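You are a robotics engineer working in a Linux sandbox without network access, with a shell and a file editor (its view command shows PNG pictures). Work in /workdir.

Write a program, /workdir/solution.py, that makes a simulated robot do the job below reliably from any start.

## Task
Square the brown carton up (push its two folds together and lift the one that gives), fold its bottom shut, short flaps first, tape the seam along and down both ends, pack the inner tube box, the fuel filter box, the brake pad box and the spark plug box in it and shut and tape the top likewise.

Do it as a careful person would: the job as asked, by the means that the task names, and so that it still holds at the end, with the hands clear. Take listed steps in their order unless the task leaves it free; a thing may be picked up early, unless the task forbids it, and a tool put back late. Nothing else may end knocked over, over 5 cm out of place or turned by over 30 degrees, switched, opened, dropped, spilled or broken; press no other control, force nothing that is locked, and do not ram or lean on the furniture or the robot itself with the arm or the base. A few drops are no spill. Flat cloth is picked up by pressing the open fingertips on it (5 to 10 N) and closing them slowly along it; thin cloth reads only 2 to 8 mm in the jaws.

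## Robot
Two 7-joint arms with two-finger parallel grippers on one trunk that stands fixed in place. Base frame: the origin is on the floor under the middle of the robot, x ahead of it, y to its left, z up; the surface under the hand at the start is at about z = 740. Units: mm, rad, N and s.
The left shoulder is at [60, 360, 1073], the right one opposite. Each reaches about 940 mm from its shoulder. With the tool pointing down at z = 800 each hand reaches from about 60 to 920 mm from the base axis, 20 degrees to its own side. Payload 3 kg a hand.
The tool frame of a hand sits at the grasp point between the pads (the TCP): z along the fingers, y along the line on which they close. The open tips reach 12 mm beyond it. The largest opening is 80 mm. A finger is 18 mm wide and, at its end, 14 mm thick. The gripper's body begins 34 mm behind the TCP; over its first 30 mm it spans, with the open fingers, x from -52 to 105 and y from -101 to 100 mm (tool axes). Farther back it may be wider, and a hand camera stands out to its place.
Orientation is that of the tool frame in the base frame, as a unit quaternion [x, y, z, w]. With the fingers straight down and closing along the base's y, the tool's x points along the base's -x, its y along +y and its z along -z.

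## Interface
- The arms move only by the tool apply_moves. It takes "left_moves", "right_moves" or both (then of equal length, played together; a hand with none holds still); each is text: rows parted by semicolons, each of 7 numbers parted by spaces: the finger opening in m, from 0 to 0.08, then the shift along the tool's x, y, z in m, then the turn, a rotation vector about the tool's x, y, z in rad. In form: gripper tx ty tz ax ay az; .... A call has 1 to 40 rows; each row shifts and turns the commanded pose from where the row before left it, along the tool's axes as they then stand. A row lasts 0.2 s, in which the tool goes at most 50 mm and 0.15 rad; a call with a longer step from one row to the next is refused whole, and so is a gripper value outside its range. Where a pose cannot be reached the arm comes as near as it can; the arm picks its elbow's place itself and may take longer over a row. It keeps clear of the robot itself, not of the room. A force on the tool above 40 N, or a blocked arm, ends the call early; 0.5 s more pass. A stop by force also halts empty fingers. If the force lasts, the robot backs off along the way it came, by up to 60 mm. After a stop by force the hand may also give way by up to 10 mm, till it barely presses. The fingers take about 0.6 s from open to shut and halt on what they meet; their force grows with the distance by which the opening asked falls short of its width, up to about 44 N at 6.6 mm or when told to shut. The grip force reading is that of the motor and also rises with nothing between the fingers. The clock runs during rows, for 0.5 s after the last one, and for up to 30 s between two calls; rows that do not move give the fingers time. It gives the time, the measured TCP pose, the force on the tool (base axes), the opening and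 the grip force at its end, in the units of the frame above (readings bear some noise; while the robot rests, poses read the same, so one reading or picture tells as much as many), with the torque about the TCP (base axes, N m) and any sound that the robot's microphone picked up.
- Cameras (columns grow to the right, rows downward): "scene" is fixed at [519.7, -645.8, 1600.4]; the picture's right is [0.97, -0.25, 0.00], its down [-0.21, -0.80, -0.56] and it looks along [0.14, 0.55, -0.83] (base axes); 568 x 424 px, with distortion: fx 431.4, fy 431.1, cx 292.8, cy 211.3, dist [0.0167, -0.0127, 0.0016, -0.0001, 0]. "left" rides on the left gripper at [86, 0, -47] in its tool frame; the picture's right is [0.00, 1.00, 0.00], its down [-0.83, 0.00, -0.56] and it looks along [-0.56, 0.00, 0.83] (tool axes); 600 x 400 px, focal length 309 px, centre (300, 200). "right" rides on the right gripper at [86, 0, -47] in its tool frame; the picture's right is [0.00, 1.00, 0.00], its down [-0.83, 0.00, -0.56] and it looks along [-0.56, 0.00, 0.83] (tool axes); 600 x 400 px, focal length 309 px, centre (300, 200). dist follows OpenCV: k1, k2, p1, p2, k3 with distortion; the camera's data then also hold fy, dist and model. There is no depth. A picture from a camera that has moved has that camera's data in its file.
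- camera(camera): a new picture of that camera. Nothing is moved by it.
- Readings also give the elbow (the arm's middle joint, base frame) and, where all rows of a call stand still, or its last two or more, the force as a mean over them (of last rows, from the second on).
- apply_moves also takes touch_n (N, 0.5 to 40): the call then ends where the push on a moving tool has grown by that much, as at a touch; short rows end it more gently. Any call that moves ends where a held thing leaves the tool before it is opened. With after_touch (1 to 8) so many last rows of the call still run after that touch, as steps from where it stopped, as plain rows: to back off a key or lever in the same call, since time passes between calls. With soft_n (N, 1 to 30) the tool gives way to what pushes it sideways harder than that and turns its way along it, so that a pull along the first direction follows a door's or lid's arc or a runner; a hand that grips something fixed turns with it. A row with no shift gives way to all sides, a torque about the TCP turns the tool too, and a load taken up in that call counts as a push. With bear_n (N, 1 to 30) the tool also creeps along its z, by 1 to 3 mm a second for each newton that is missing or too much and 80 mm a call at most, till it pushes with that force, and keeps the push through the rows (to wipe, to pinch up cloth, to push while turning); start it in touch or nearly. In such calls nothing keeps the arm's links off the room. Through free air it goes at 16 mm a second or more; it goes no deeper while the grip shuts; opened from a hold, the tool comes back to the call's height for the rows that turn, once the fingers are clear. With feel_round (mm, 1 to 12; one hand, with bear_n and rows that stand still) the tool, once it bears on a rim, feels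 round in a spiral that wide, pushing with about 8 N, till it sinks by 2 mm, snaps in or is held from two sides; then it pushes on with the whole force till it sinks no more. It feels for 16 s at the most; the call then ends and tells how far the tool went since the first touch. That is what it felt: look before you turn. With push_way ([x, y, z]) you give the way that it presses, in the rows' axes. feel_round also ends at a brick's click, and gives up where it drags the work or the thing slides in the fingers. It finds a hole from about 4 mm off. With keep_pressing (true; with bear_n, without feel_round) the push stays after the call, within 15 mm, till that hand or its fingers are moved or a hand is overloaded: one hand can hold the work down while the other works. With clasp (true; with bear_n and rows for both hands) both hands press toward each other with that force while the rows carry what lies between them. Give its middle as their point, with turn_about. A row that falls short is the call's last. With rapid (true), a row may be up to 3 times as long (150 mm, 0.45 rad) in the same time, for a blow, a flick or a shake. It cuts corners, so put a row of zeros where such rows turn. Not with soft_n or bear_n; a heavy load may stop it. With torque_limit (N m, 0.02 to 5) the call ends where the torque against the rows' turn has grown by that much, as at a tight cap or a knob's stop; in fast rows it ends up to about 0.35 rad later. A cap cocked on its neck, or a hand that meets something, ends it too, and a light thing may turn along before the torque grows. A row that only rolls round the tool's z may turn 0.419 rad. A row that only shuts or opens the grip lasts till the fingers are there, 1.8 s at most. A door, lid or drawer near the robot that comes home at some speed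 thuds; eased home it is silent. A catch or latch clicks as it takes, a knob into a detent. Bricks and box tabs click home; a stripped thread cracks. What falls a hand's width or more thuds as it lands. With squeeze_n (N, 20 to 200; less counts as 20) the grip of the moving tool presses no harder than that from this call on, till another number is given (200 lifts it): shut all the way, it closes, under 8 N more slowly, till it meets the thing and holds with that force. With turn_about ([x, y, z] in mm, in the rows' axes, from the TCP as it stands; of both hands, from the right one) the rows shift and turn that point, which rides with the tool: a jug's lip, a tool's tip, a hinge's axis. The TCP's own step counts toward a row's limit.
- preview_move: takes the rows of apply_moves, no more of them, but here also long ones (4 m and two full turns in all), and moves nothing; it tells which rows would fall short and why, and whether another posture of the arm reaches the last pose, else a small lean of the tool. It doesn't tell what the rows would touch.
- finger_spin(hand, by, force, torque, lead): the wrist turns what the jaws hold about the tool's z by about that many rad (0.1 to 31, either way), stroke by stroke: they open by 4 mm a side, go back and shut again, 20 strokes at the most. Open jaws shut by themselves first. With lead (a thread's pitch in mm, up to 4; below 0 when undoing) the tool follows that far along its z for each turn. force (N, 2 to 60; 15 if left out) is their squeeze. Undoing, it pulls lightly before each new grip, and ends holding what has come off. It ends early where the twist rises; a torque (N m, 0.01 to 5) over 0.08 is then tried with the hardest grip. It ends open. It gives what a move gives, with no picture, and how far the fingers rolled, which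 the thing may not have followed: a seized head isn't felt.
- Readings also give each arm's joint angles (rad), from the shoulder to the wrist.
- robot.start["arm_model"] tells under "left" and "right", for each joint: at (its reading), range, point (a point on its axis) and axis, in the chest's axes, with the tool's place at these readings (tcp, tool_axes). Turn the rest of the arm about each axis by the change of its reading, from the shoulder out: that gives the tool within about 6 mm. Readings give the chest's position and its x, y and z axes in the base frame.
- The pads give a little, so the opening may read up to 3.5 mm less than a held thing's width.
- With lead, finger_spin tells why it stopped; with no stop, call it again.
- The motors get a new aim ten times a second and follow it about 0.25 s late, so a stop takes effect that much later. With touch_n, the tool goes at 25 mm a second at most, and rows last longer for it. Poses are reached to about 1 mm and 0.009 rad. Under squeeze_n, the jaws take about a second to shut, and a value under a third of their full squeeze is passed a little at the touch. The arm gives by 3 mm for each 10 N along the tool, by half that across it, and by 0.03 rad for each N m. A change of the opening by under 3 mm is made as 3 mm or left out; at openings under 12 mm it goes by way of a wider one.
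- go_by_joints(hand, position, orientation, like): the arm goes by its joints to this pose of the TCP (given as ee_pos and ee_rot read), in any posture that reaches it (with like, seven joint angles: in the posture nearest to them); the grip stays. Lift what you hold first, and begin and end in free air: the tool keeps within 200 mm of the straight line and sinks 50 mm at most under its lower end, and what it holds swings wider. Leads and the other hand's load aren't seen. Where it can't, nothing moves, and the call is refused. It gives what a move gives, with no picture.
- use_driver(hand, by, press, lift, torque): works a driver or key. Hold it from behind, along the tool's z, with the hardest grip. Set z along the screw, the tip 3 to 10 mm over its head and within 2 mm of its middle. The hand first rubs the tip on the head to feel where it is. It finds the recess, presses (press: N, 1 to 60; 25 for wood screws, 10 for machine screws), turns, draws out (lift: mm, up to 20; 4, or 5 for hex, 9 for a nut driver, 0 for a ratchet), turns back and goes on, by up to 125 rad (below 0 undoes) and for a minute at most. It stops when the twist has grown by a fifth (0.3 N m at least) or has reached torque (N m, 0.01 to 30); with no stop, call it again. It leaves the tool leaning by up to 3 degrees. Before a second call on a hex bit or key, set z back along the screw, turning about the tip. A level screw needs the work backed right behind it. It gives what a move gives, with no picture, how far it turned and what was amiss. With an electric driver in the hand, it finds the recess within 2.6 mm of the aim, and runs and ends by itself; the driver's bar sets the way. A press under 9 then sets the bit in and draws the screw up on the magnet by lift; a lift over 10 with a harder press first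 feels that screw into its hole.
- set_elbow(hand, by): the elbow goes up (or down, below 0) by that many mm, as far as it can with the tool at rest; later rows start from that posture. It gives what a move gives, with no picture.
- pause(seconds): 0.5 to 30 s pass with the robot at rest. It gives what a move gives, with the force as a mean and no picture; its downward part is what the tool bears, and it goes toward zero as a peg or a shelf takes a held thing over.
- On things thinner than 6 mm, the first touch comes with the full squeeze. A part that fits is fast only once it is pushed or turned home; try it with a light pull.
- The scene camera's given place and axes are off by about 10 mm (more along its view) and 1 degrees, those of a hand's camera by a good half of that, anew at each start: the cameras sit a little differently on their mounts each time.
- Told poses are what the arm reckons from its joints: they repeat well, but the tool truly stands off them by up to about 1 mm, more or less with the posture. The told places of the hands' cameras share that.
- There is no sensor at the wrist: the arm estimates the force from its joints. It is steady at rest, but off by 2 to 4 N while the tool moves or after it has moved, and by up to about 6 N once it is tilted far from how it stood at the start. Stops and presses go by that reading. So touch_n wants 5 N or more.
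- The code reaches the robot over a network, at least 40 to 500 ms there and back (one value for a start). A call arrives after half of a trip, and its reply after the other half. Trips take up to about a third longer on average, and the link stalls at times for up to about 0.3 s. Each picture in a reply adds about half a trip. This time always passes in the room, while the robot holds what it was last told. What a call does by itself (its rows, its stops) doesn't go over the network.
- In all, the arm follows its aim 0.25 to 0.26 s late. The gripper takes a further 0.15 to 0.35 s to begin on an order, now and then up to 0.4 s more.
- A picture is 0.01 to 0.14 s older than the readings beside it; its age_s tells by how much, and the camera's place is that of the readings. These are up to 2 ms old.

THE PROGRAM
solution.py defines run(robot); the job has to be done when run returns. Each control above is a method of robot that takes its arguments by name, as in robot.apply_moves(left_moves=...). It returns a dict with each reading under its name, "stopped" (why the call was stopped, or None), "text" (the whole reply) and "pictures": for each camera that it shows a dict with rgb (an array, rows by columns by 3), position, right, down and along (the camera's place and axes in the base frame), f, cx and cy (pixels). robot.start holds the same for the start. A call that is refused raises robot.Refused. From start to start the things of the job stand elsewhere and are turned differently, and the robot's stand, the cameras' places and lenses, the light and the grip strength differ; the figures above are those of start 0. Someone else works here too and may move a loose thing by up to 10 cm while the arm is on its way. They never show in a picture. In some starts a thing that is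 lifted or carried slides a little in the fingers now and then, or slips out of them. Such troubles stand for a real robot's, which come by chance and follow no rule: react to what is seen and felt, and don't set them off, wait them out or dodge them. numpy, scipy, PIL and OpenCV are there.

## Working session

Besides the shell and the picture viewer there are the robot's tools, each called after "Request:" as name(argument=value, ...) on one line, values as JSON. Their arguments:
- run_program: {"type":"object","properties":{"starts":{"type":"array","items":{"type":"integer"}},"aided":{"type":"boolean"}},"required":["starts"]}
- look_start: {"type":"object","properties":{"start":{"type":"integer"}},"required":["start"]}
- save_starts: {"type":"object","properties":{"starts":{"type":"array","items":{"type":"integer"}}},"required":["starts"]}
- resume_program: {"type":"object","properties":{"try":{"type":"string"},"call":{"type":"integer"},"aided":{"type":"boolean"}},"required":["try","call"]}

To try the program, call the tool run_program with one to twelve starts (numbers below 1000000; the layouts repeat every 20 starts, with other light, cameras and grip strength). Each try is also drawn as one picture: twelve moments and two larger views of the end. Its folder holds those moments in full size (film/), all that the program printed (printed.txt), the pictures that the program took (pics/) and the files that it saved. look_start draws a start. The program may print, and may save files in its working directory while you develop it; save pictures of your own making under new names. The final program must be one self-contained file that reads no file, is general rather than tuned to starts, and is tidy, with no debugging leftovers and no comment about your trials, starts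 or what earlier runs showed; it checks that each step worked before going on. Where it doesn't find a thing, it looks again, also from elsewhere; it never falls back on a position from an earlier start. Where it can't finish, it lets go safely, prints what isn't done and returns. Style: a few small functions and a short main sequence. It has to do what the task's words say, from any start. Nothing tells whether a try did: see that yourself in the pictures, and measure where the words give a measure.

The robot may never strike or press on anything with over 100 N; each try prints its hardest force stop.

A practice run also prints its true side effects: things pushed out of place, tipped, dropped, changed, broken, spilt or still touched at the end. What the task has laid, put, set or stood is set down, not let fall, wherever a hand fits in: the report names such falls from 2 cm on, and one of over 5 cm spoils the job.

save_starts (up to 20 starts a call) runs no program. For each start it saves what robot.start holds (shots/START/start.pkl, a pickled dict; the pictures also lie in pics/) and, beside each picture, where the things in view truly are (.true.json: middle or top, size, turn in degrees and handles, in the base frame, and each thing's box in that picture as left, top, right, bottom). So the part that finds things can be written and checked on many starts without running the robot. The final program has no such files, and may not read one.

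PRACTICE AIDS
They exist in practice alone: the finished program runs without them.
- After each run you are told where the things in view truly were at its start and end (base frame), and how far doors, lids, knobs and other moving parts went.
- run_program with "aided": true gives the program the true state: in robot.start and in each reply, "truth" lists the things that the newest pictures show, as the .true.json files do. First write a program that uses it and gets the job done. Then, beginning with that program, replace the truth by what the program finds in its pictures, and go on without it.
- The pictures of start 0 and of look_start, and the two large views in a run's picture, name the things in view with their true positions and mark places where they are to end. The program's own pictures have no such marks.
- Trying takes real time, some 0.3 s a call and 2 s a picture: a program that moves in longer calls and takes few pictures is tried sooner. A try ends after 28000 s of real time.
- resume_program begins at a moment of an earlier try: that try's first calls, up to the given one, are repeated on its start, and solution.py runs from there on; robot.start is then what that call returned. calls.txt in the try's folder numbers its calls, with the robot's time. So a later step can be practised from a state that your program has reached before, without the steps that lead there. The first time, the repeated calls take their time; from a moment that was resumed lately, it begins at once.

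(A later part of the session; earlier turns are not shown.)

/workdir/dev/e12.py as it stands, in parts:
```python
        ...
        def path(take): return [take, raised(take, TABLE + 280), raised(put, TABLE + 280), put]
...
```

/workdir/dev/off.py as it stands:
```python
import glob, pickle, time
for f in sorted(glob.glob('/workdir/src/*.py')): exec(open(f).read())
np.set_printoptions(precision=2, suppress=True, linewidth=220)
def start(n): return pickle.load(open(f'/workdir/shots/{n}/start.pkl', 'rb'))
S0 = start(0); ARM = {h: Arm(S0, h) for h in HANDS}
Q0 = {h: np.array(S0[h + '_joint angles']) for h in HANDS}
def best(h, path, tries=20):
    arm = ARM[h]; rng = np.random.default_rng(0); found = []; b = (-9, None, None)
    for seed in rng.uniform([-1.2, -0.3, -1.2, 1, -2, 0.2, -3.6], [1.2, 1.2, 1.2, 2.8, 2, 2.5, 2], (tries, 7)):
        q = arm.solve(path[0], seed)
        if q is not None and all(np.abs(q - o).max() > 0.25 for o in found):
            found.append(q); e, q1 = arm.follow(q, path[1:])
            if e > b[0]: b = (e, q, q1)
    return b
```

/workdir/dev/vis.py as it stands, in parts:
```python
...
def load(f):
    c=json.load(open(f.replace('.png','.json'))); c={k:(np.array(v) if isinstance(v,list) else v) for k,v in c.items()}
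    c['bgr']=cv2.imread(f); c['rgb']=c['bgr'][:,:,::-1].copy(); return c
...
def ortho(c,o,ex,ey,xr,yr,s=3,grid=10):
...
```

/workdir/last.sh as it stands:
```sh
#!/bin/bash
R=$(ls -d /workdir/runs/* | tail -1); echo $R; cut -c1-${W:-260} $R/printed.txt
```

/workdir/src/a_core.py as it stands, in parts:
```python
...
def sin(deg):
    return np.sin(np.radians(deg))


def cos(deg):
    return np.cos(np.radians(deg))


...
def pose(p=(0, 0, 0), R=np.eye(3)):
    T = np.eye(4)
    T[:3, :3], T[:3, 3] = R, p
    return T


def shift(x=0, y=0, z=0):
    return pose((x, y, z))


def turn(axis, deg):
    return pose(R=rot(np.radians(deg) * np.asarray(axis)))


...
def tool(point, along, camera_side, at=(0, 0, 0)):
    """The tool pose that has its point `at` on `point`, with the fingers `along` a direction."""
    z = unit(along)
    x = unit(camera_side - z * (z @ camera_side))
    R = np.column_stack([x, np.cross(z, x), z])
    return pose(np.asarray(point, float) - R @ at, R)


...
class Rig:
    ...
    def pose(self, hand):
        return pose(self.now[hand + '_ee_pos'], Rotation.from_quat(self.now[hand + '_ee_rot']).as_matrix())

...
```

View /workdir/v/a.png

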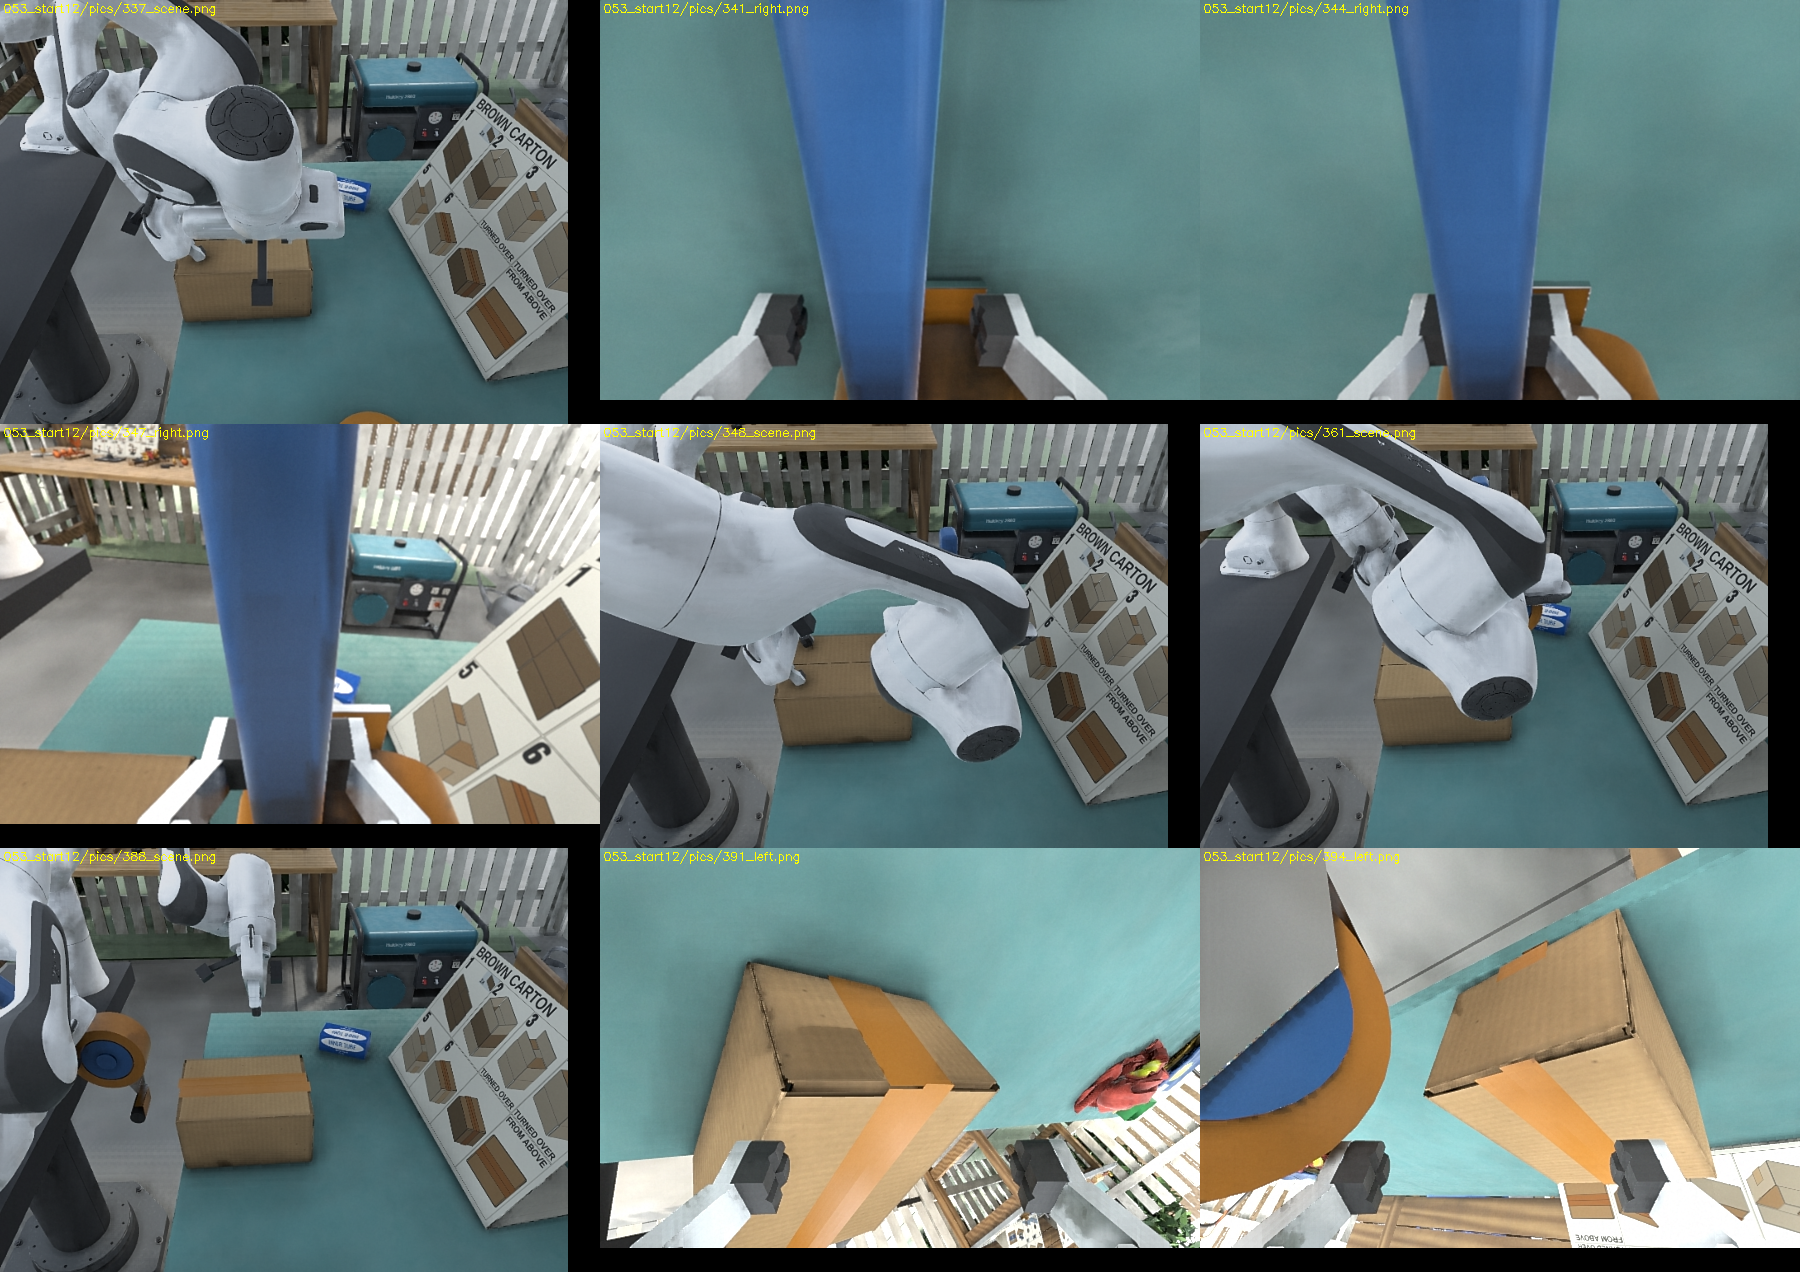

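```bash
cd /workdir; cat > dev/v3.py <<'EOF'
import sys,glob; sys.path.insert(0,'dev')
from vis import *
R='runs/053_start12/pics/'
a=np.radians(2); ex=np.array([np.cos(a),np.sin(a),0]); ey=np.array([-ex[1],ex[0],0]); o=np.array([540,-210.5,740])
i1=ortho(load(R+'391_left.png'),o+108.5*ex,ey,(0,0,1),(-100,100),(-20,140),4,0)
i2=ortho(load(R+'394_left.png'),o-108.5*ex,-ey,(0,0,1),(-100,100),(-20,140),4,0)
cv2.imwrite('v/a.png',np.hstack([i1,i2]))
EOF
python3 dev/v3.py; ./last.sh | sed -n 16,19p; cat runs/045_start12/printed.txt | cut -c1-200 | head -30; cat runs/038_start12/printed.txt | cut -c1-200 | head -30
```

```text
far 80 11 3 twist 5.1 [10.7  3.   7. ] [] btf=90 ftf=90 ltf=90 rtf=90
far 50 11 3 twist -0.9 [ 4.3  0.4 11. ] ['heard: rip'] btf=90 ftf=90 ltf=90 rtf=90
left off t=507 | btf=90 fbf=90 ftf=90 lbf=90 ltf=90 lw=88 rtf=90 | [ 535 -138  797] y1 t90 FL [ 0.2 -2.1 -0.7] FR [ 3.4 -0.3 12.1]
side t=511 | btf=90 fbf=90 ftf=90 lbf=90 ltf=90 lw=88 rbf=90 rtf=90 | [ 535 -138  797] y1 t90 FL [-2.9  2.5 22.3] FR [ 1.9  2.2 10.6]
end -102 14 2 twist -0.7 roller [-105.1   -0.8   15.6] [3.3 2.5 3.9] 0.04 [] [579.0, -171.0]
lean -102 16 25 twist -0.6 roller [-104.    -1.5   15.4] [1.3 1.7 2.3] -0.16 [] [579.0, -171.0]
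lean -104 15 52 twist -0.7 roller [-103.8   -1.5   14.3] [ 2.2  1.4 -0.4] -0.13 [] [579.0, -171.0]
round -115 13 52 twist -0.3 roller [-116.5   -1.6   10.1] [ 0.2  2.2 -2.4] 0.19 [] [579.0, -171.0]
round -123 7 52 twist -0.7 roller [-124.2   -2.2    4.2] [ 2.   2.5 -3.4] 0.08 [] [579.0, -171.0]
round -128 0 52 twist -0.8 roller [-129.6   -2.6   -2.6] [ 1.7  1.9 -2.9] 0.27 [] [579.0, -171.0]
round -128 -14 52 twist -0.5 roller [-129.1   -2.5  -16.1] [ 1.4  2.3 -4. ] 0.19 [] [579.0, -171.0]
round -123 -16 52 twist -0.9 roller [-126.6   -1.9  -19.4] [-2.3  1.6 -2.9] 0.54 [] [579.0, -171.0]
round -120 -18 52 twist -0.7 roller [-124.2   -2.2  -21.9] [-3.9  1.4 -1.8] 0.68 ['heard: rip'] [580.0, -171.0]
round -119 -25 52 twist -0.4 roller [-123.1   -1.8  -28.3] [-4.   1.4 -2.2] 0.73 [] [580.0, -171.0]
round -119 -35 52 twist -1.3 roller [-125.    -2.   -40.3] [-2.4  1.5 -0.7] 0.52 ['heard: rip'] [580.0, -171.0]
round -119 -45 52 twist -0.9 roller [-123.9   -1.7  -48.9] [-2.7  1.7 -1.6] 0.49 [] [580.0, -171.0]
round -119 -55 52 twist -0.4 roller [-122.5   -1.9  -58.4] [-3.7  2.4 -0.9] 0.44 [] [580.0, -172.0]
cut -119 -55 46 twist -0.9 roller [-123.5   -1.9  -59.2] [-3.   2.1 -4.1] 0.78 [] [580.0, -172.0]
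cut -119 -55 40 twist -0.6 roller [-123.1   -2.3  -58.3] [-3.2  1.8 -5.1] 0.91 ['heard: snap'] [580.0, -171.0]
cut -119 -55 34 twist -1.2 roller [-125.9   -2.2  -57. ] [-7.8  0.3 -0.4] 0.56 [] [582.0, -171.0]
cut -119 -55 28 twist -1.5 roller [-130.3    0.1  -55.8] [-13.1   0.2   6.8] 1.12 [] [583.0, -170.0]
cut -119 -55 22 twist -2.7 roller [-136.     1.   -53.9] [-17.2   0.1  14.8] 1.02 [] [585.0, -171.0]
cut -119 -55 16 twist -5.9 roller [-145.9    2.1  -49.5] [-18.1   1.4  27.4] 0.9 [] [586.0, -171.0]
away -125 -55 20 twist -5.4 roller [-143.8   -1.   -56.6] [-4.4  1.3  2.5] 0.34 [] [586.0, -171.0]
away -135 -55 20 twist -1.1 roller [-136.6   -2.6  -57. ] [ 3.7  2.3 -4.3] 0.17 [] [586.0, -171.0]
away -145 -55 20 twist -1.6 roller [-148.    -2.5  -56.8] [ 2.   1.6 -5. ] 0.19 [] [586.0, -171.0]
away -160 -55 20 twist -1.0 roller [-161.8   -1.9  -56.1] [ 2.6  1.1 -3.1] 0.13 [] [586.0, -171.0]
away -190 -55 20 twist -1.0 roller [-191.7   -2.6  -55.9] [ 2.8  2.  -3.5] 0.24 [] [585.0, -171.0]
up -190 30 30 twist -1.4 roller [-193.    -0.9   28.1] [ 1.9  1.7 -5.9] 0.1 [] [585.0, -171.0]
      travel left ease 0.30 best 0.55 [ 0.1  1.1  1.1  0.9 -0.6  1.  -1.7]
      travel left ease 0.57 best -9.00 None
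      travel left ease 0.44 best -9.00 None
hold -6 t=187 | bbf=85 fbf=86 lbf=90 lw=88 rbf=90 | [ 580 -172  872] y-178 t90 FL [ 1.7 -0.4 14.1] FR [ 1.   1.6 -3.3]
hold -8 t=188 | bbf=87 fbf=88 lbf=90 lw=88 rbf=90 | [ 580 -172  872] y-178 t90 FL [ 2.  -0.1 14.7] FR [ 0.9  2.1 -3.1]
hold -10 t=189 | bbf=89 fbf=90 lbf=90 lw=88 rbf=90 | [ 580 -172  872] y-178 t90 FL [ 1.2  0.3 17. ] FR [ 0.9  2.  -3. ]
start 145 -45 5 t=190 | bbf=89 fbf=90 lbf=90 lw=88 rbf=90 | [ 580 -172  872] y-178 t90 FL [ 1.8  0.2 17.1] FR [ 1.6  2.  -4.6]
           [ 0.  -0.9 -1.7] [-0.   0.2  0.3] []
press 126 -45 5 t=191 | bbf=89 fbf=90 lbf=90 lw=88 rbf=90 | [ 580 -172  872] y-178 t90 FL [ 1.8  0.7 17.1] FR [ 2.   2.1 -3.3]
           [ 0.3 -0.4 -1.8] [-0.2  0.5  0.4] []
press 122 -45 5 t=192 | bbf=90 fbf=90 lbf=90 lw=88 rbf=90 | [ 580 -172  871] y-178 t90 FL [ 1.8  0.4 17.1] FR [ 2.1  1.7 -3.9]
           [ 0.1 -1.  -1.5] [-0.   0.2  0.1] []
press 120 -45 5 t=193 | bbf=90 fbf=90 lbf=90 lw=88 rbf=90 | [ 580 -172  872] y-178 t90 FL [ 1.6  0.3 16.9] FR [ 2.4  2.7 -3.6]
           [ 0.2 -1.  -1.9] [-0.2  0.3  0.5] []
press 118 -45 5 t=194 | bbf=90 fbf=90 lbf=90 lw=88 rbf=90 | [ 580 -172  872] y-178 t90 FL [ 1.1  0.4 17.6] FR [ 2.9  2.2 -4.5]
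           [ 0.8 -1.4 -1.7] [0.1 0.8 0.2] []
press 116 -45 5 t=194 | bbf=90 fbf=90 lbf=90 lw=88 rbf=90 | [ 579 -172  872] y-178 t90 FL [-0.4  1.  17.5] FR [ 4.1  1.3 -4.1]
           [ 0.3 -0.8 -2.3] [0.3 0.3 0.7] []
up 116 -25 5 t=196 | bbf=90 btf=2 fbf=90 lbf=90 lw=88 rbf=90 | [ 579 -172  872] y-178 t90 FL [-0.7  0.6 17.3] FR [ 5.2  2.1 -4.5]
           [ 0.8 -1.2 -1.9] [-0.1  0.6  0.3] []
up 116 -4 5 t=197 | bbf=90 btf=2 fbf=90 lbf=90 lw=88 rbf=90 | [ 579 -172  872] y-178 t90 FL [-1.1  0.9 17.3] FR [ 4.   2.4 -4.7]
           [ 0.5 -1.  -2.1] [ 0.2  0.5 -0.5] []
round 114 2 8 t=198 | bbf=90 btf=2 fbf=90 lbf=90 lw=88 rbf=90 | [ 579 -172  872] y-178 t90 FL [-1.   0.6 17.7] FR [ 5.   1.4 -3.5]
           [ 0.8 -1.3 -2.2] [ 0.3  0.9 -0.2] []
round 112 6 11 t=199 | bbf=90 fbf=90 lbf=90 lw=88 rbf=90 | [ 580 -172  871] y-178 t90 FL [ 1.3 -0.5 15.7] FR [ 4.7  2.  -1.4] heard: rip
           [ 0.5 -0.7 -1.6] [ 0.2 -0.3  0.7] []
round 108 8 15 t=200 | bbf=90 fbf=90 lbf=90 lw=88 rbf=90 | [ 579 -172  872] y-178 t90 FL [-0.2  0.7 15.5] FR [ 6.1  1.4 -2. ]
           [ 0.2 -1.4 -1.3] [0.6 0.7 0.5] []
top 80 8 15 t=201 | bbf=90 fbf=90 lbf=90 lw=88 rbf=90 | [ 579 -172  872] y-178 t90 FL [ 1.4 -0.8 15.1] FR [8.1 2.8 2.3]
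           [ 4.6 -1.   0.7] [1.6 0.3 1.8] []
top 50 8 15 t=202 | bbf=90 lbf=90 lw=88 rbf=90 | [ 579 -172  871] y-178 t90 FL [ 0.3  0.2 15.1] FR [ 4.9  2.5 10.4] heard: rip
           [ 4.8 -1.   0.8] [0.1 1.2 4.2] []
 -1.649, 2.079, 0.723, 1.065, 0.888]
```

View /workdir/v/a.png

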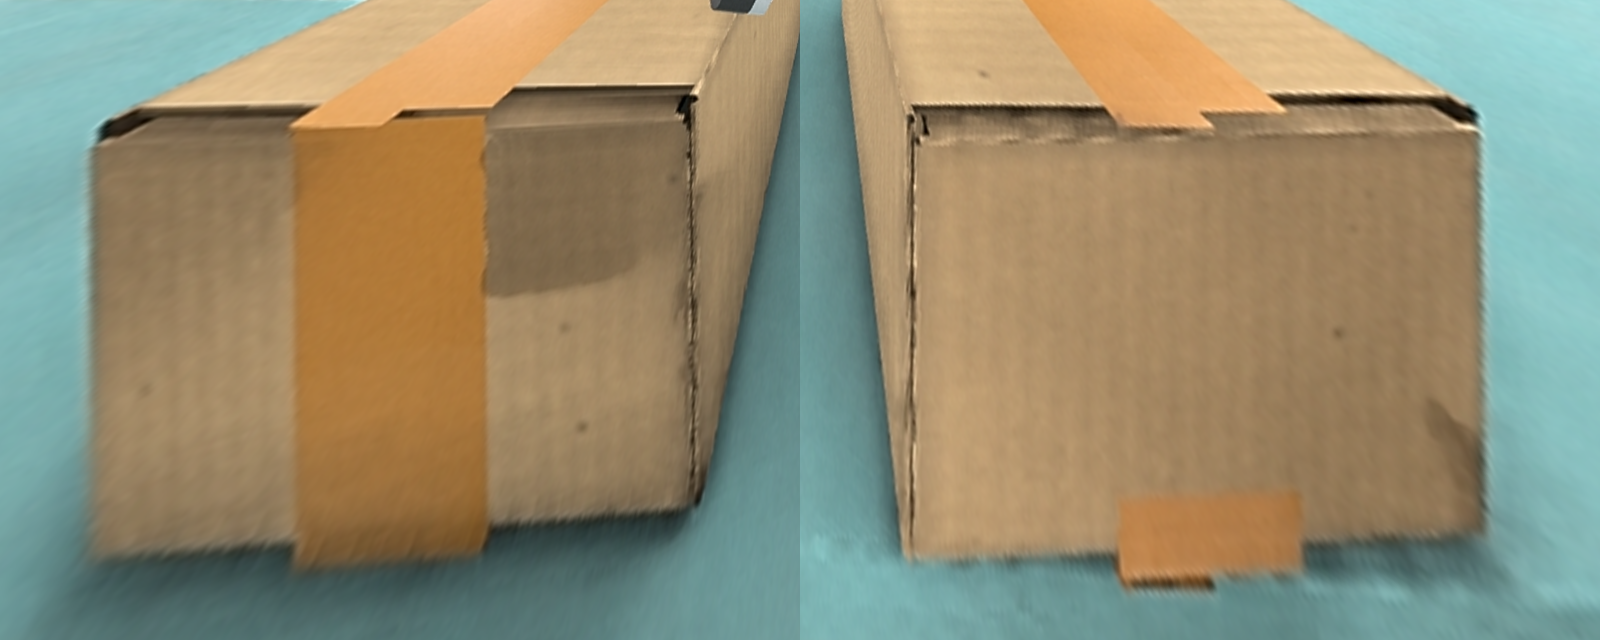

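```bash
cd /workdir
cat > dev/k4.py <<'EOF'
exec(open('/workdir/dev/off.py').read())
print(ARM['right'].low, ARM['right'].high)
for tilt in (0, 17):
  HELD = shift(-42, -17, -2) @ turn(Y, -tilt) @ tool((0, 0, 0), -Z, -X)
  def gun_pose(F, x, z, psi):
    return F @ shift(x, 0, z) @ turn(Y, -psi) @ pose(R=np.column_stack([-Z, X, -Y])) @ shift(-141.5, 48, 0) @ HELD
  for W in ((450,-150),(450,-320),(540,-215),(590,-120),(590,-320)):
    out=[]
    for zz in (852.5, 927):
      F = pose((*W, zz))
      for p0, p1 in ((4,52),(-25,52),(-45,65)):
        way = [gun_pose(F, 150, -58, p0), gun_pose(F, 120, 15, p0), gun_pose(F, 100, 15, 2), gun_pose(F, -120, 15, 2), gun_pose(F, -120, 15, p1), gun_pose(F, -120, -58, p1), gun_pose(F, -150, -58, 38)]
        e,q,q1=best('right',way,16); out.append('%.2f'%e)
    print(tilt, W, out, q, q1)
print(gun_pose(F,0,0,0)[:3,2])
EOF
python3 dev/k4.py
```

```text
[-2.86 -1.73 -2.86  0.1  -2.86 -0.58 -3.65] [2.86 1.73 2.86 3.04 2.86 3.12 2.08]
0 (450, -150) ['-9.00', '-9.00', '-9.00', '-9.00', '-9.00', '-9.00'] None None
0 (450, -320) ['0.05', '0.02', '0.01', '0.02', '0.02', '0.01'] [-0.39  0.89  0.2   1.38  1.28  1.68  1.67] [-1.97 -0.97  1.22  2.93  0.76  2.59 -0.96]
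0 (540, -215) ['0.00', '0.01', '-9.00', '-9.00', '-9.00', '-9.00'] None None
0 (590, -120) ['0.12', '0.12', '-9.00', '0.10', '0.10', '-9.00'] None None
0 (590, -320) ['0.30', '-9.00', '-9.00', '0.28', '-9.00', '-9.00'] None None
17 (450, -150) ['-9.00', '-9.00', '-9.00', '-9.00', '-9.00', '-9.00'] None None
17 (450, -320) ['0.02', '0.03', '0.01', '0.03', '0.01', '0.01'] [-0.16  0.97 -0.14  1.11  1.25  1.9   1.74] [-2.12 -1.65  1.35  2.92  0.45  2.96 -1.63]
17 (540, -215) ['-9.00', '-9.00', '-9.00', '-9.00', '-9.00', '-9.00'] None None
17 (590, -120) ['0.05', '-9.00', '-9.00', '0.05', '-9.00', '-9.00'] None None
17 (590, -320) ['0.12', '-9.00', '-9.00', '0.11', '-9.00', '-9.00'] None None
[ 0.    0.96 -0.29]
```

```bash
cd /workdir; for r in 026_start12 031_start12 032_start12 033_start12 036_start12; do echo "== $r"; cut -c1-170 runs/$r/printed.txt | head -32; done; cat dev/e5.py
```

```text
== 026_start12
      travel left ease 0.66 best -9.00 None
      travel right ease 0.69 best -9.00 None
down t=10 stopped in row 6 (left hand): the force on the tool passed i| lw=2 | [ 626 -163  742] y-88 t0 FL [-0.4 -1.3  1.6] FR [ 1.  -0.8  0. ]
push t=12 | lw=6 | [ 629 -163  743] y-89 t1 FL [-2.6 27.3  0.2] FR [  1.4 -28.8   0.3]
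open t=20 | lw=135 | [ 627 -228  841] y-88 t70 FL [ 0.5  4.2 -0.8] FR [ 0.9 -2.7 -0.7]
right off t=27 | lw=71 | [ 627 -232  842] y-88 t71 FL [ 0.1  0.1 -0.4] FR [0.4 1.4 1. ]
free t=30 | lw=70 | [ 627 -230  841] y-88 t70 FL [-0.1 -2.5 -1.2] FR [0.1 1.5 1. ]
      travel left ease 0.00 best 0.37 [ 0.4  0.6  0.3  1.7  2.4  0.6 -0.8]
      travel right ease 0.94 best -9.00 None
beside t=44 | lw=70 | [ 627 -230  841] y-88 t70 FL [ 0.9 -0.6 -1.5] FR [ 1.5  2.6 -0.8]
near t=46 | lw=86 | [ 630 -268  848] y-89 t86 FL [ 1.7  1.  -2.3] FR [ 2.6  1.8 -1.6]
squeeze t=47 | lw=89 | [ 631 -268  848] y-89 t89 FL [0.9 5.5 0.6] FR [ 2.3 -4.  -0.7]
turn t=48 | lw=90 | [ 631 -268  858] y-93 t90 FL [ 1.4  5.9 -2.5] FR [ 3.2 -4.3 -2.8]
turn t=49 | lw=90 | [ 631 -257  880] y-176 t89 FL [ 2.5  5.4 -3.5] FR [ 2.3 -5.2 -1.4]
turn t=50 | lw=89 | [ 631 -248  897] y-177 t89 FL [ 0.2  3.7 -2.6] FR [ 1.6 -3.4 -2.4]
turn t=52 | lw=71 | [ 614 -245  878] y-94 t83 FL [ 0.4  1.2 -3.1] FR [ 1.  -1.5 -0.3]
turn t=53 | lw=69 | [ 613 -240  873] y-94 t80 FL [ 1.8  0.6 -2. ] FR [ 1.1 -0.2 -1.3]
turn t=54 | lw=68 | [ 611 -235  868] y-93 t77 FL [ 1.7 -0.1 -2.8] FR [0.8 0.5 0.4]
turn t=55 | lw=66 | [ 604 -230  863] y-91 t74 FL [ 1.9  0.9 -3.1] FR [0.2 0.7 1.8]
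turn t=56 | lw=64 | [ 594 -226  858] y-88 t70 FL [ 0.2  0.6 -2.5] FR [ 1.1 -0.8  1.1]
turn t=58 | lw=59 | [ 580 -224  853] y-83 t64 FL [ 1.   0.8 -1.8] FR [ 1.8 -0.5  2.2]
turn t=59 | btf=2 lw=48 | [ 561 -226  851] y-78 t56 FL [ 0.3  1.6 -2.8] FR [1.1 0.6 4.2]
turn t=60 | btf=2 ftf=2 lw=44 | [ 561 -226  846] y-77 t52 FL [-1.2  4.1 -1.8] FR [-0.2  0.1  6. ]
off 0 t=60 | btf=2 ftf=2 lw=46 | [ 561 -225  841] y-77 t52 FL [ 0.9 -0.5 -2. ] FR [1.5 2.1 2.1]
off -4 t=62 | btf=2 ftf=2 lw=52 | [ 560 -227  832] y-77 t54 FL [ 1.8 -0.8 -1.6] FR [0.3 2.8 2. ]
off -10 t=62 | lw=54 | [ 560 -227  828] y-77 t54 FL [ 0.1  0.  -2.3] FR [0.6 3.1 0.7]
off -20 t=64 | lw=54 | [ 560 -227  828] y-77 t54 FL [ 0.9  0.1 -4. ] FR [1.1 2.1 1.3]
off -50 t=66 | lw=54 | [ 560 -227  828] y-77 t54 FL [ 0.3 -2.3 -4. ] FR [0.8 2.7 0.4]
free t=70 | lw=54 | [ 560 -227  828] y-77 t54 FL [ 0.9 -0.6 -3.1] FR [1.9 1.9 0.2]
[0.2 0.4 0.3 1.6 1.2 1.1 1.6] [-0.5  0.6  0.1  1.3  0.9  2.   1.4]
== 031_start12
turn (80, 12, 40) t=68 | lw=87 | [ 614 -228  894] y-177 t88 FL [ 2.5 13.6 -2.7] FR [  0.5 -13.1   0.8]
turn (90, 12, 100) t=69 | lw=88 | [ 579 -170  878] y-177 t88 FL [ 1.8 10.  -3.4] FR [ 1.8 -9.2  0.1]
turn (90, 2, 100) t=70 | lw=88 | [ 580 -169  871] y-178 t89 FL [ 0.8 14.1  4.2] FR [  1.  -11.6   1.8]
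off 0 t=71 | lw=88 | [ 580 -169  871] y-178 t90 FL [2.4 6.  1.9] FR [ 1.2 -5.   2.6]
off -4 t=72 | lw=88 | [ 579 -169  871] y-177 t90 FL [ 1.4  0.1 -3.5] FR [0.3 0.2 0.9]
off -10 t=73 | lw=88 | [ 579 -169  871] y-177 t90 FL [ 2.4 -0.4 -3.3] FR [1.  3.5 0.4]
off -20 t=74 | lw=88 | [ 579 -169  871] y-177 t90 FL [ 2.8  1.  -1.8] FR [1.5 2.6 0.8]
off -50 t=76 | lw=88 | [ 579 -169  871] y-177 t90 FL [ 1.7 -0.1 -3.8] FR [1.6 2.5 0.9]
      travel left ease -9.00 best 0.93 [ 0.2  0.1  0.5  1.7 -0.1  1.3 -0.8]
      travel right ease -9.00 best 0.84 [-0.7 -0.3  0.4  2.2  0.1  1.2 -1.9]
free t=92 | lw=88 | [ 579 -169  871] y-177 t90 FL [ 0.3 -0.4  0.6] FR [ 0.  -0.3  0.9]
brown carton {'centre': [579.0, -169.0, 871.0], 'size': [210.0, 111.0, 4.0], 'yaw': -177.0, 'tilt': 90, 'foot_top_z': [816.0, 927.0]}
inner tube box {'centre': [749.0, 35.0, 762.0], 'size': [105.0, 50.0, 44.0], 'yaw': 157.0, 'tilt': 0, 'foot_top_z': [740.0, 784.0]}
inside {'top': [582.0, -246.0, 921.0], 'size': [198.0, 138.0], 'yaw': -177.0}
fuel filter box {'centre': [789.0, 131.0, 760.0], 'size': [75.0, 42.0, 40.0], 'yaw': 7.0, 'tilt': 0, 'foot_top_z': [740.0, 780.0]}
back bottom flap {'centre': [581.0, -323.0, 965.0], 'handles': [[547.0, -324.0, 995.0]], 'moves': 'turns', 'axis': [-1.0, -0.04, 0.0], 'pivot': [581.0, -323.0, 927.0], 'n
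front bottom flap {'centre': [579.0, -169.0, 965.0], 'handles': [[613.0, -168.0, 995.0]], 'moves': 'turns', 'axis': [1.0, 0.04, 0.0], 'pivot': [579.0, -169.0, 927.0], 'no
right bottom flap {'centre': [473.0, -250.0, 961.0], 'handles': [[473.0, -226.0, 991.0]], 'moves': 'turns', 'axis': [-0.01, 1.0, 0.0], 'pivot': [473.0, -250.0, 923.0], 'n
back wall {'centre': [581.0, -323.0, 871.0], 'moves': 'turns', 'axis': [0.0, 0.0, 1.0], 'pivot': [476.0, -325.0, 871.0], 'now': 91.9, 'shut_open': [90.0, 0.0]}
left bottom flap {'centre': [687.0, -241.0, 961.0], 'handles': [[687.0, -265.0, 991.0]], 'moves': 'turns', 'axis': [0.01, -1.0, 0.0], 'pivot': [687.0, -241.0, 923.0], 'no
right wall {'centre': [473.0, -251.0, 871.0], 'moves': 'turns', 'axis': [0.0, 0.0, 1.0], 'pivot': [474.0, -175.0, 871.0], 'now': 88.1, 'shut_open': [90.0, 0.0]}
left wall {'centre': [687.0, -241.0, 871.0], 'moves': 'turns', 'axis': [0.0, 0.0, 1.0], 'pivot': [686.0, -316.0, 871.0], 'now': 88.1, 'shut_open': [90.0, 0.0]}
back top flap {'centre': [581.0, -323.0, 778.0], 'handles': [[581.0, -323.0, 748.0]], 'moves': 'turns', 'axis': [1.0, 0.04, 0.0], 'pivot': [581.0, -323.0, 816.0], 'now': 
front top flap {'centre': [579.0, -170.0, 778.0], 'handles': [[579.0, -171.0, 748.0]], 'moves': 'turns', 'axis': [-1.0, -0.04, 0.0], 'pivot': [579.0, -169.0, 816.0], 'now
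right top flap {'centre': [473.0, -250.0, 782.0], 'handles': [[473.0, -250.0, 752.0]], 'moves': 'turns', 'axis': [0.01, -1.0, 0.0], 'pivot': [473.0, -250.0, 820.0], 'now'
blue tape gun {'centre': [673.0, -565.0, 769.0], 'size': [307.0, 125.0, 58.0], 'yaw': 20.0, 'tilt': 0, 'foot_top_z': [740.0, 798.0], 'handles': [[592.0, -614.0, 769.0]]}
left top flap {'centre': [687.0, -241.0, 782.0], 'handles': [[687.0, -241.0, 752.0]], 'moves': 'turns', 'axis': [-0.01, 1.0, 0.0], 'pivot': [687.0, -241.0, 820.0], 'now':
[ 0.3  0.1  0.5  1.7 -0.1  1.3 -0.8] [-0.7 -0.3  0.4  2.2  0.1  1.2 -1.9]
== 032_start12
      travel left ease -9.00 best -9.00 None
Traceback (most recent call last):
  File "solution.py", line 304, in run
    for h in HANDS: rig.travel(h, [S(-15, 58, up=50)[h]] + [a[h] for a in arc], TABLE + 320)
                    ~~~~~~~~~~^^^^^^^^^^^^^^^^^^^^^^^^^^^^^^^^^^^^^^^^^^^^^^^^^^^^^^^^^^^^^^
  File "solution.py", line 240, in travel
    raise Trouble('the %s arm does not reach' % hand)
<run_path>.Trouble: the left arm does not reach
== 033_start12
      travel left ease 0.39 best 0.53 [ 0.3  0.8  1.2  1.4 -1.   1.4  0.3]
      travel right ease 0.47 best -9.00 None
beside t=102 | lw=87 | [ 579 -169  871] y-177 t90 FL [ 0.3 -0.2  0.4] FR [1.1 0.  0.5]
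fold 0 t=104 | lbf=8 lw=84 rbf=8 | [ 580 -169  875] y-178 t90 FL [-3.8  0.3  0.3] FR [ 2.7 -0.4  0.2]
fold 20 t=105 | lbf=28 lw=84 rbf=27 | [ 582 -170  879] y-179 t90 FL [-7.5 -1.5  0. ] FR [ 6.7 -0.5  0.2]
fold 40 t=106 | lbf=45 lw=87 rbf=39 | [ 581 -169  871] y-178 t90 FL [-5.2 -0.5  0.9] FR [6.6 0.1 1.6]
fold 60 t=107 | lbf=61 lw=87 rbf=57 | [ 581 -169  871] y-178 t90 FL [-5.  -0.7  2.3] FR [ 3.5 -1.4  1.9]
fold 75 t=108 | ftf=2 lbf=72 lw=87 rbf=70 | [ 582 -168  871] y-178 t90 FL [-0.6 -1.6  5. ] FR [ 1.9 -0.3  4.4]
fold 90 t=108 | ftf=2 lbf=82 lw=87 rbf=80 | [ 582 -168  871] y-178 t90 FL [2.1 0.3 7.9] FR [-2.8 -0.6  5.5]
at 90 t=108 | ftf=2 lbf=82 lw=87 rbf=80 | [ 582 -168  871] y-178 t90 FL [2.1 0.3 7.9] FR [-2.8 -0.6  5.5]
back t=110 | lbf=40 lw=87 rbf=39 | [ 582 -168  871] y-178 t90 FL [-1.  -0.9  1.9] FR [ 0.  -1.   0.4]
fold 110 t=113 | lbf=98 lw=88 rbf=102 | [ 580 -169  871] y-177 t90 FL [-1.1 -0.1  5.7] FR [ 1.8 -0.2  4.9]
back t=115 | lbf=49 lw=87 rbf=51 | [ 580 -169  871] y-177 t90 FL [-2.5 -1.2 -0.6] FR [ 0.2 -1.6  0.9]
fold 125 t=117 | lbf=110 lw=88 rbf=117 | [ 579 -170  871] y-178 t90 FL [ 0.6 -1.7  7.5] FR [ 0.5 -1.9  6.4]
back t=119 | lbf=56 lw=87 rbf=59 | [ 579 -170  871] y-178 t90 FL [ 0.5  0.4 -0.3] FR [-1.  -1.   0.4]
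fold 135 t=121 | lbf=121 lw=87 rbf=127 | [ 578 -171  871] y-178 t90 FL [-0.9  0.4  5.4] FR [ 0.2 -0.4  5.9]
back t=123 | lbf=61 lw=87 rbf=65 | [ 578 -171  871] y-178 t90 FL [ 0.2 -1.3  1.1] FR [ 0.1 -0.6  0.7]
fold 145 t=125 | lbf=131 lw=87 rbf=138 | [ 578 -171  871] y-178 t90 FL [-0.2  0.2  5.4] FR [-0.2 -0.5  5.3]
back t=128 | lbf=67 lw=87 rbf=70 | [ 578 -171  871] y-178 t90 FL [-0.6 -0.3 -1.3] FR [-0.9 -1.8 -0.6]
up t=129 | lbf=67 lw=87 rbf=70 | [ 578 -171  871] y-178 t90 FL [-1.1 -2.2 -0.9] FR [ 0.1 -0.9  1.5]
== 036_start12
fold 155 t=133 | lbf=154 lw=87 rbf=148 | [ 578 -170  871] y-177 t90 FL [3.7 0.  3.8] FR [-3.1  0.   5.3]
back t=135 | lbf=80 lw=87 rbf=77 | [ 579 -170  871] y-178 t90 FL [-0.7 -1.2 -0.7] FR [-0.4 -1.4  0.6]
fold 165 t=138 | lbf=162 lw=87 rbf=160 | [ 579 -170  871] y-177 t90 FL [1.9 0.1 5.3] FR [-3.1 -1.3  3.9]
back t=141 | lbf=96 lw=87 rbf=97 | [ 580 -171  871] y-178 t90 FL [-0.4 -1.   0.4] FR [-0.1 -0.9  0.4]
fold 175 t=143 | lbf=171 lw=87 rbf=171 | [ 580 -170  871] y-177 t90 FL [ 2.3 -0.5  4.1] FR [-3.1 -0.8  3.1]
back t=146 | lbf=105 lw=87 rbf=106 | [ 579 -170  871] y-178 t90 FL [ 0.3 -1.3  0. ] FR [ 0.2 -0.1 -0.1]
fold 185 t=149 | ftf=2 lbf=172 lw=91 rbf=172 | [ 576 -169  871] y-177 t90 FL [16.8 -2.5  3.8] FR [-15.8  -0.7   7.1]
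back t=152 | lbf=95 lw=89 rbf=94 | [ 574 -170  871] y-176 t90 FL [-1.4  1.1  0.5] FR [-0.5 -0.7 -0.5]
fold 195 t=155 | lbf=172 lw=100 rbf=172 | [ 563 -171  871] y-175 t90 FL [22.   0.2  6.1] FR [-24.1  -0.4  11.6]
back t=158 | lbf=99 lw=89 rbf=98 | [ 569 -170  871] y-170 t90 FL [-0.8 -0.9  2. ] FR [-0.3 -0.6 -0.3]
up t=159 | lbf=99 lw=89 rbf=98 | [ 569 -170  871] y-170 t90 FL [ 0.4 -1.4  0.2] FR [ 0.3 -0.9 -0.4]
def cp(middle, spot, squeeze, lean, rise):
    top = X * sin(lean) + Z * cos(lean)
    return {h: middle @ tool((spot[0], s * (SHORT / 2 + CARD - squeeze), spot[1]), -s * Y * cos(rise) - top * sin(rise),
                             top, at=(9, 0, 12)) for h, s in SIDE.items()}
def run(robot):
    rig = Rig(robot)
    edge = pose((626, -163, TABLE)) @ turn(Z, 2) @ shift(y=-105)
    base = edge @ shift(y=-76)
    def K(a, lift, dy=0): return base @ shift(x=-dy * 0.5, y=dy, z=108.5 * cos(a) + 130.5 * sin(a) + lift) @ turn(Y, a)
    def H(K, sq): return cp(K, (0, 30), sq, -58, 14)
    rig.jaw.update(left=44, right=44)
    rig.aim = H(K(70, 12), 4)
    C = {'clasp': True, 'bear_n': 14}
    for w in [(80, 12, 40), (90, 12, 100), (90, 2, 100)]:
        rig.move(step=15, swing=0.08, options=C, **H(K(*w), 4)); T = log(rig, 'turn %s' % (w,))
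    for sq in (0, -4, -10, -20, -50):
        rig.move(step=4, **H(K(90, 1, 100), sq)); log(rig, 'off %d' % sq)
    for h in HANDS: rig.move(**{h: raised(shift(y=SIDE[h] * 60) @ rig.aim[h], TABLE + 380)})
    for h in HANDS:
        T = tool((520, -240 + SIDE[h] * 210, TABLE + 400), -Z, SIDE[h] * Y)
        rig.travel(h, [T], TABLE + 380)
    T = log(rig, 'free', 'scene'); robot.camera(camera='left'); robot.camera(camera='right')
    for k, t in T.items(): print(k, {a: b for a, b in t.items() if a not in ('name', 'box')})
    print(rig.joints('left'), rig.joints('right'))
```

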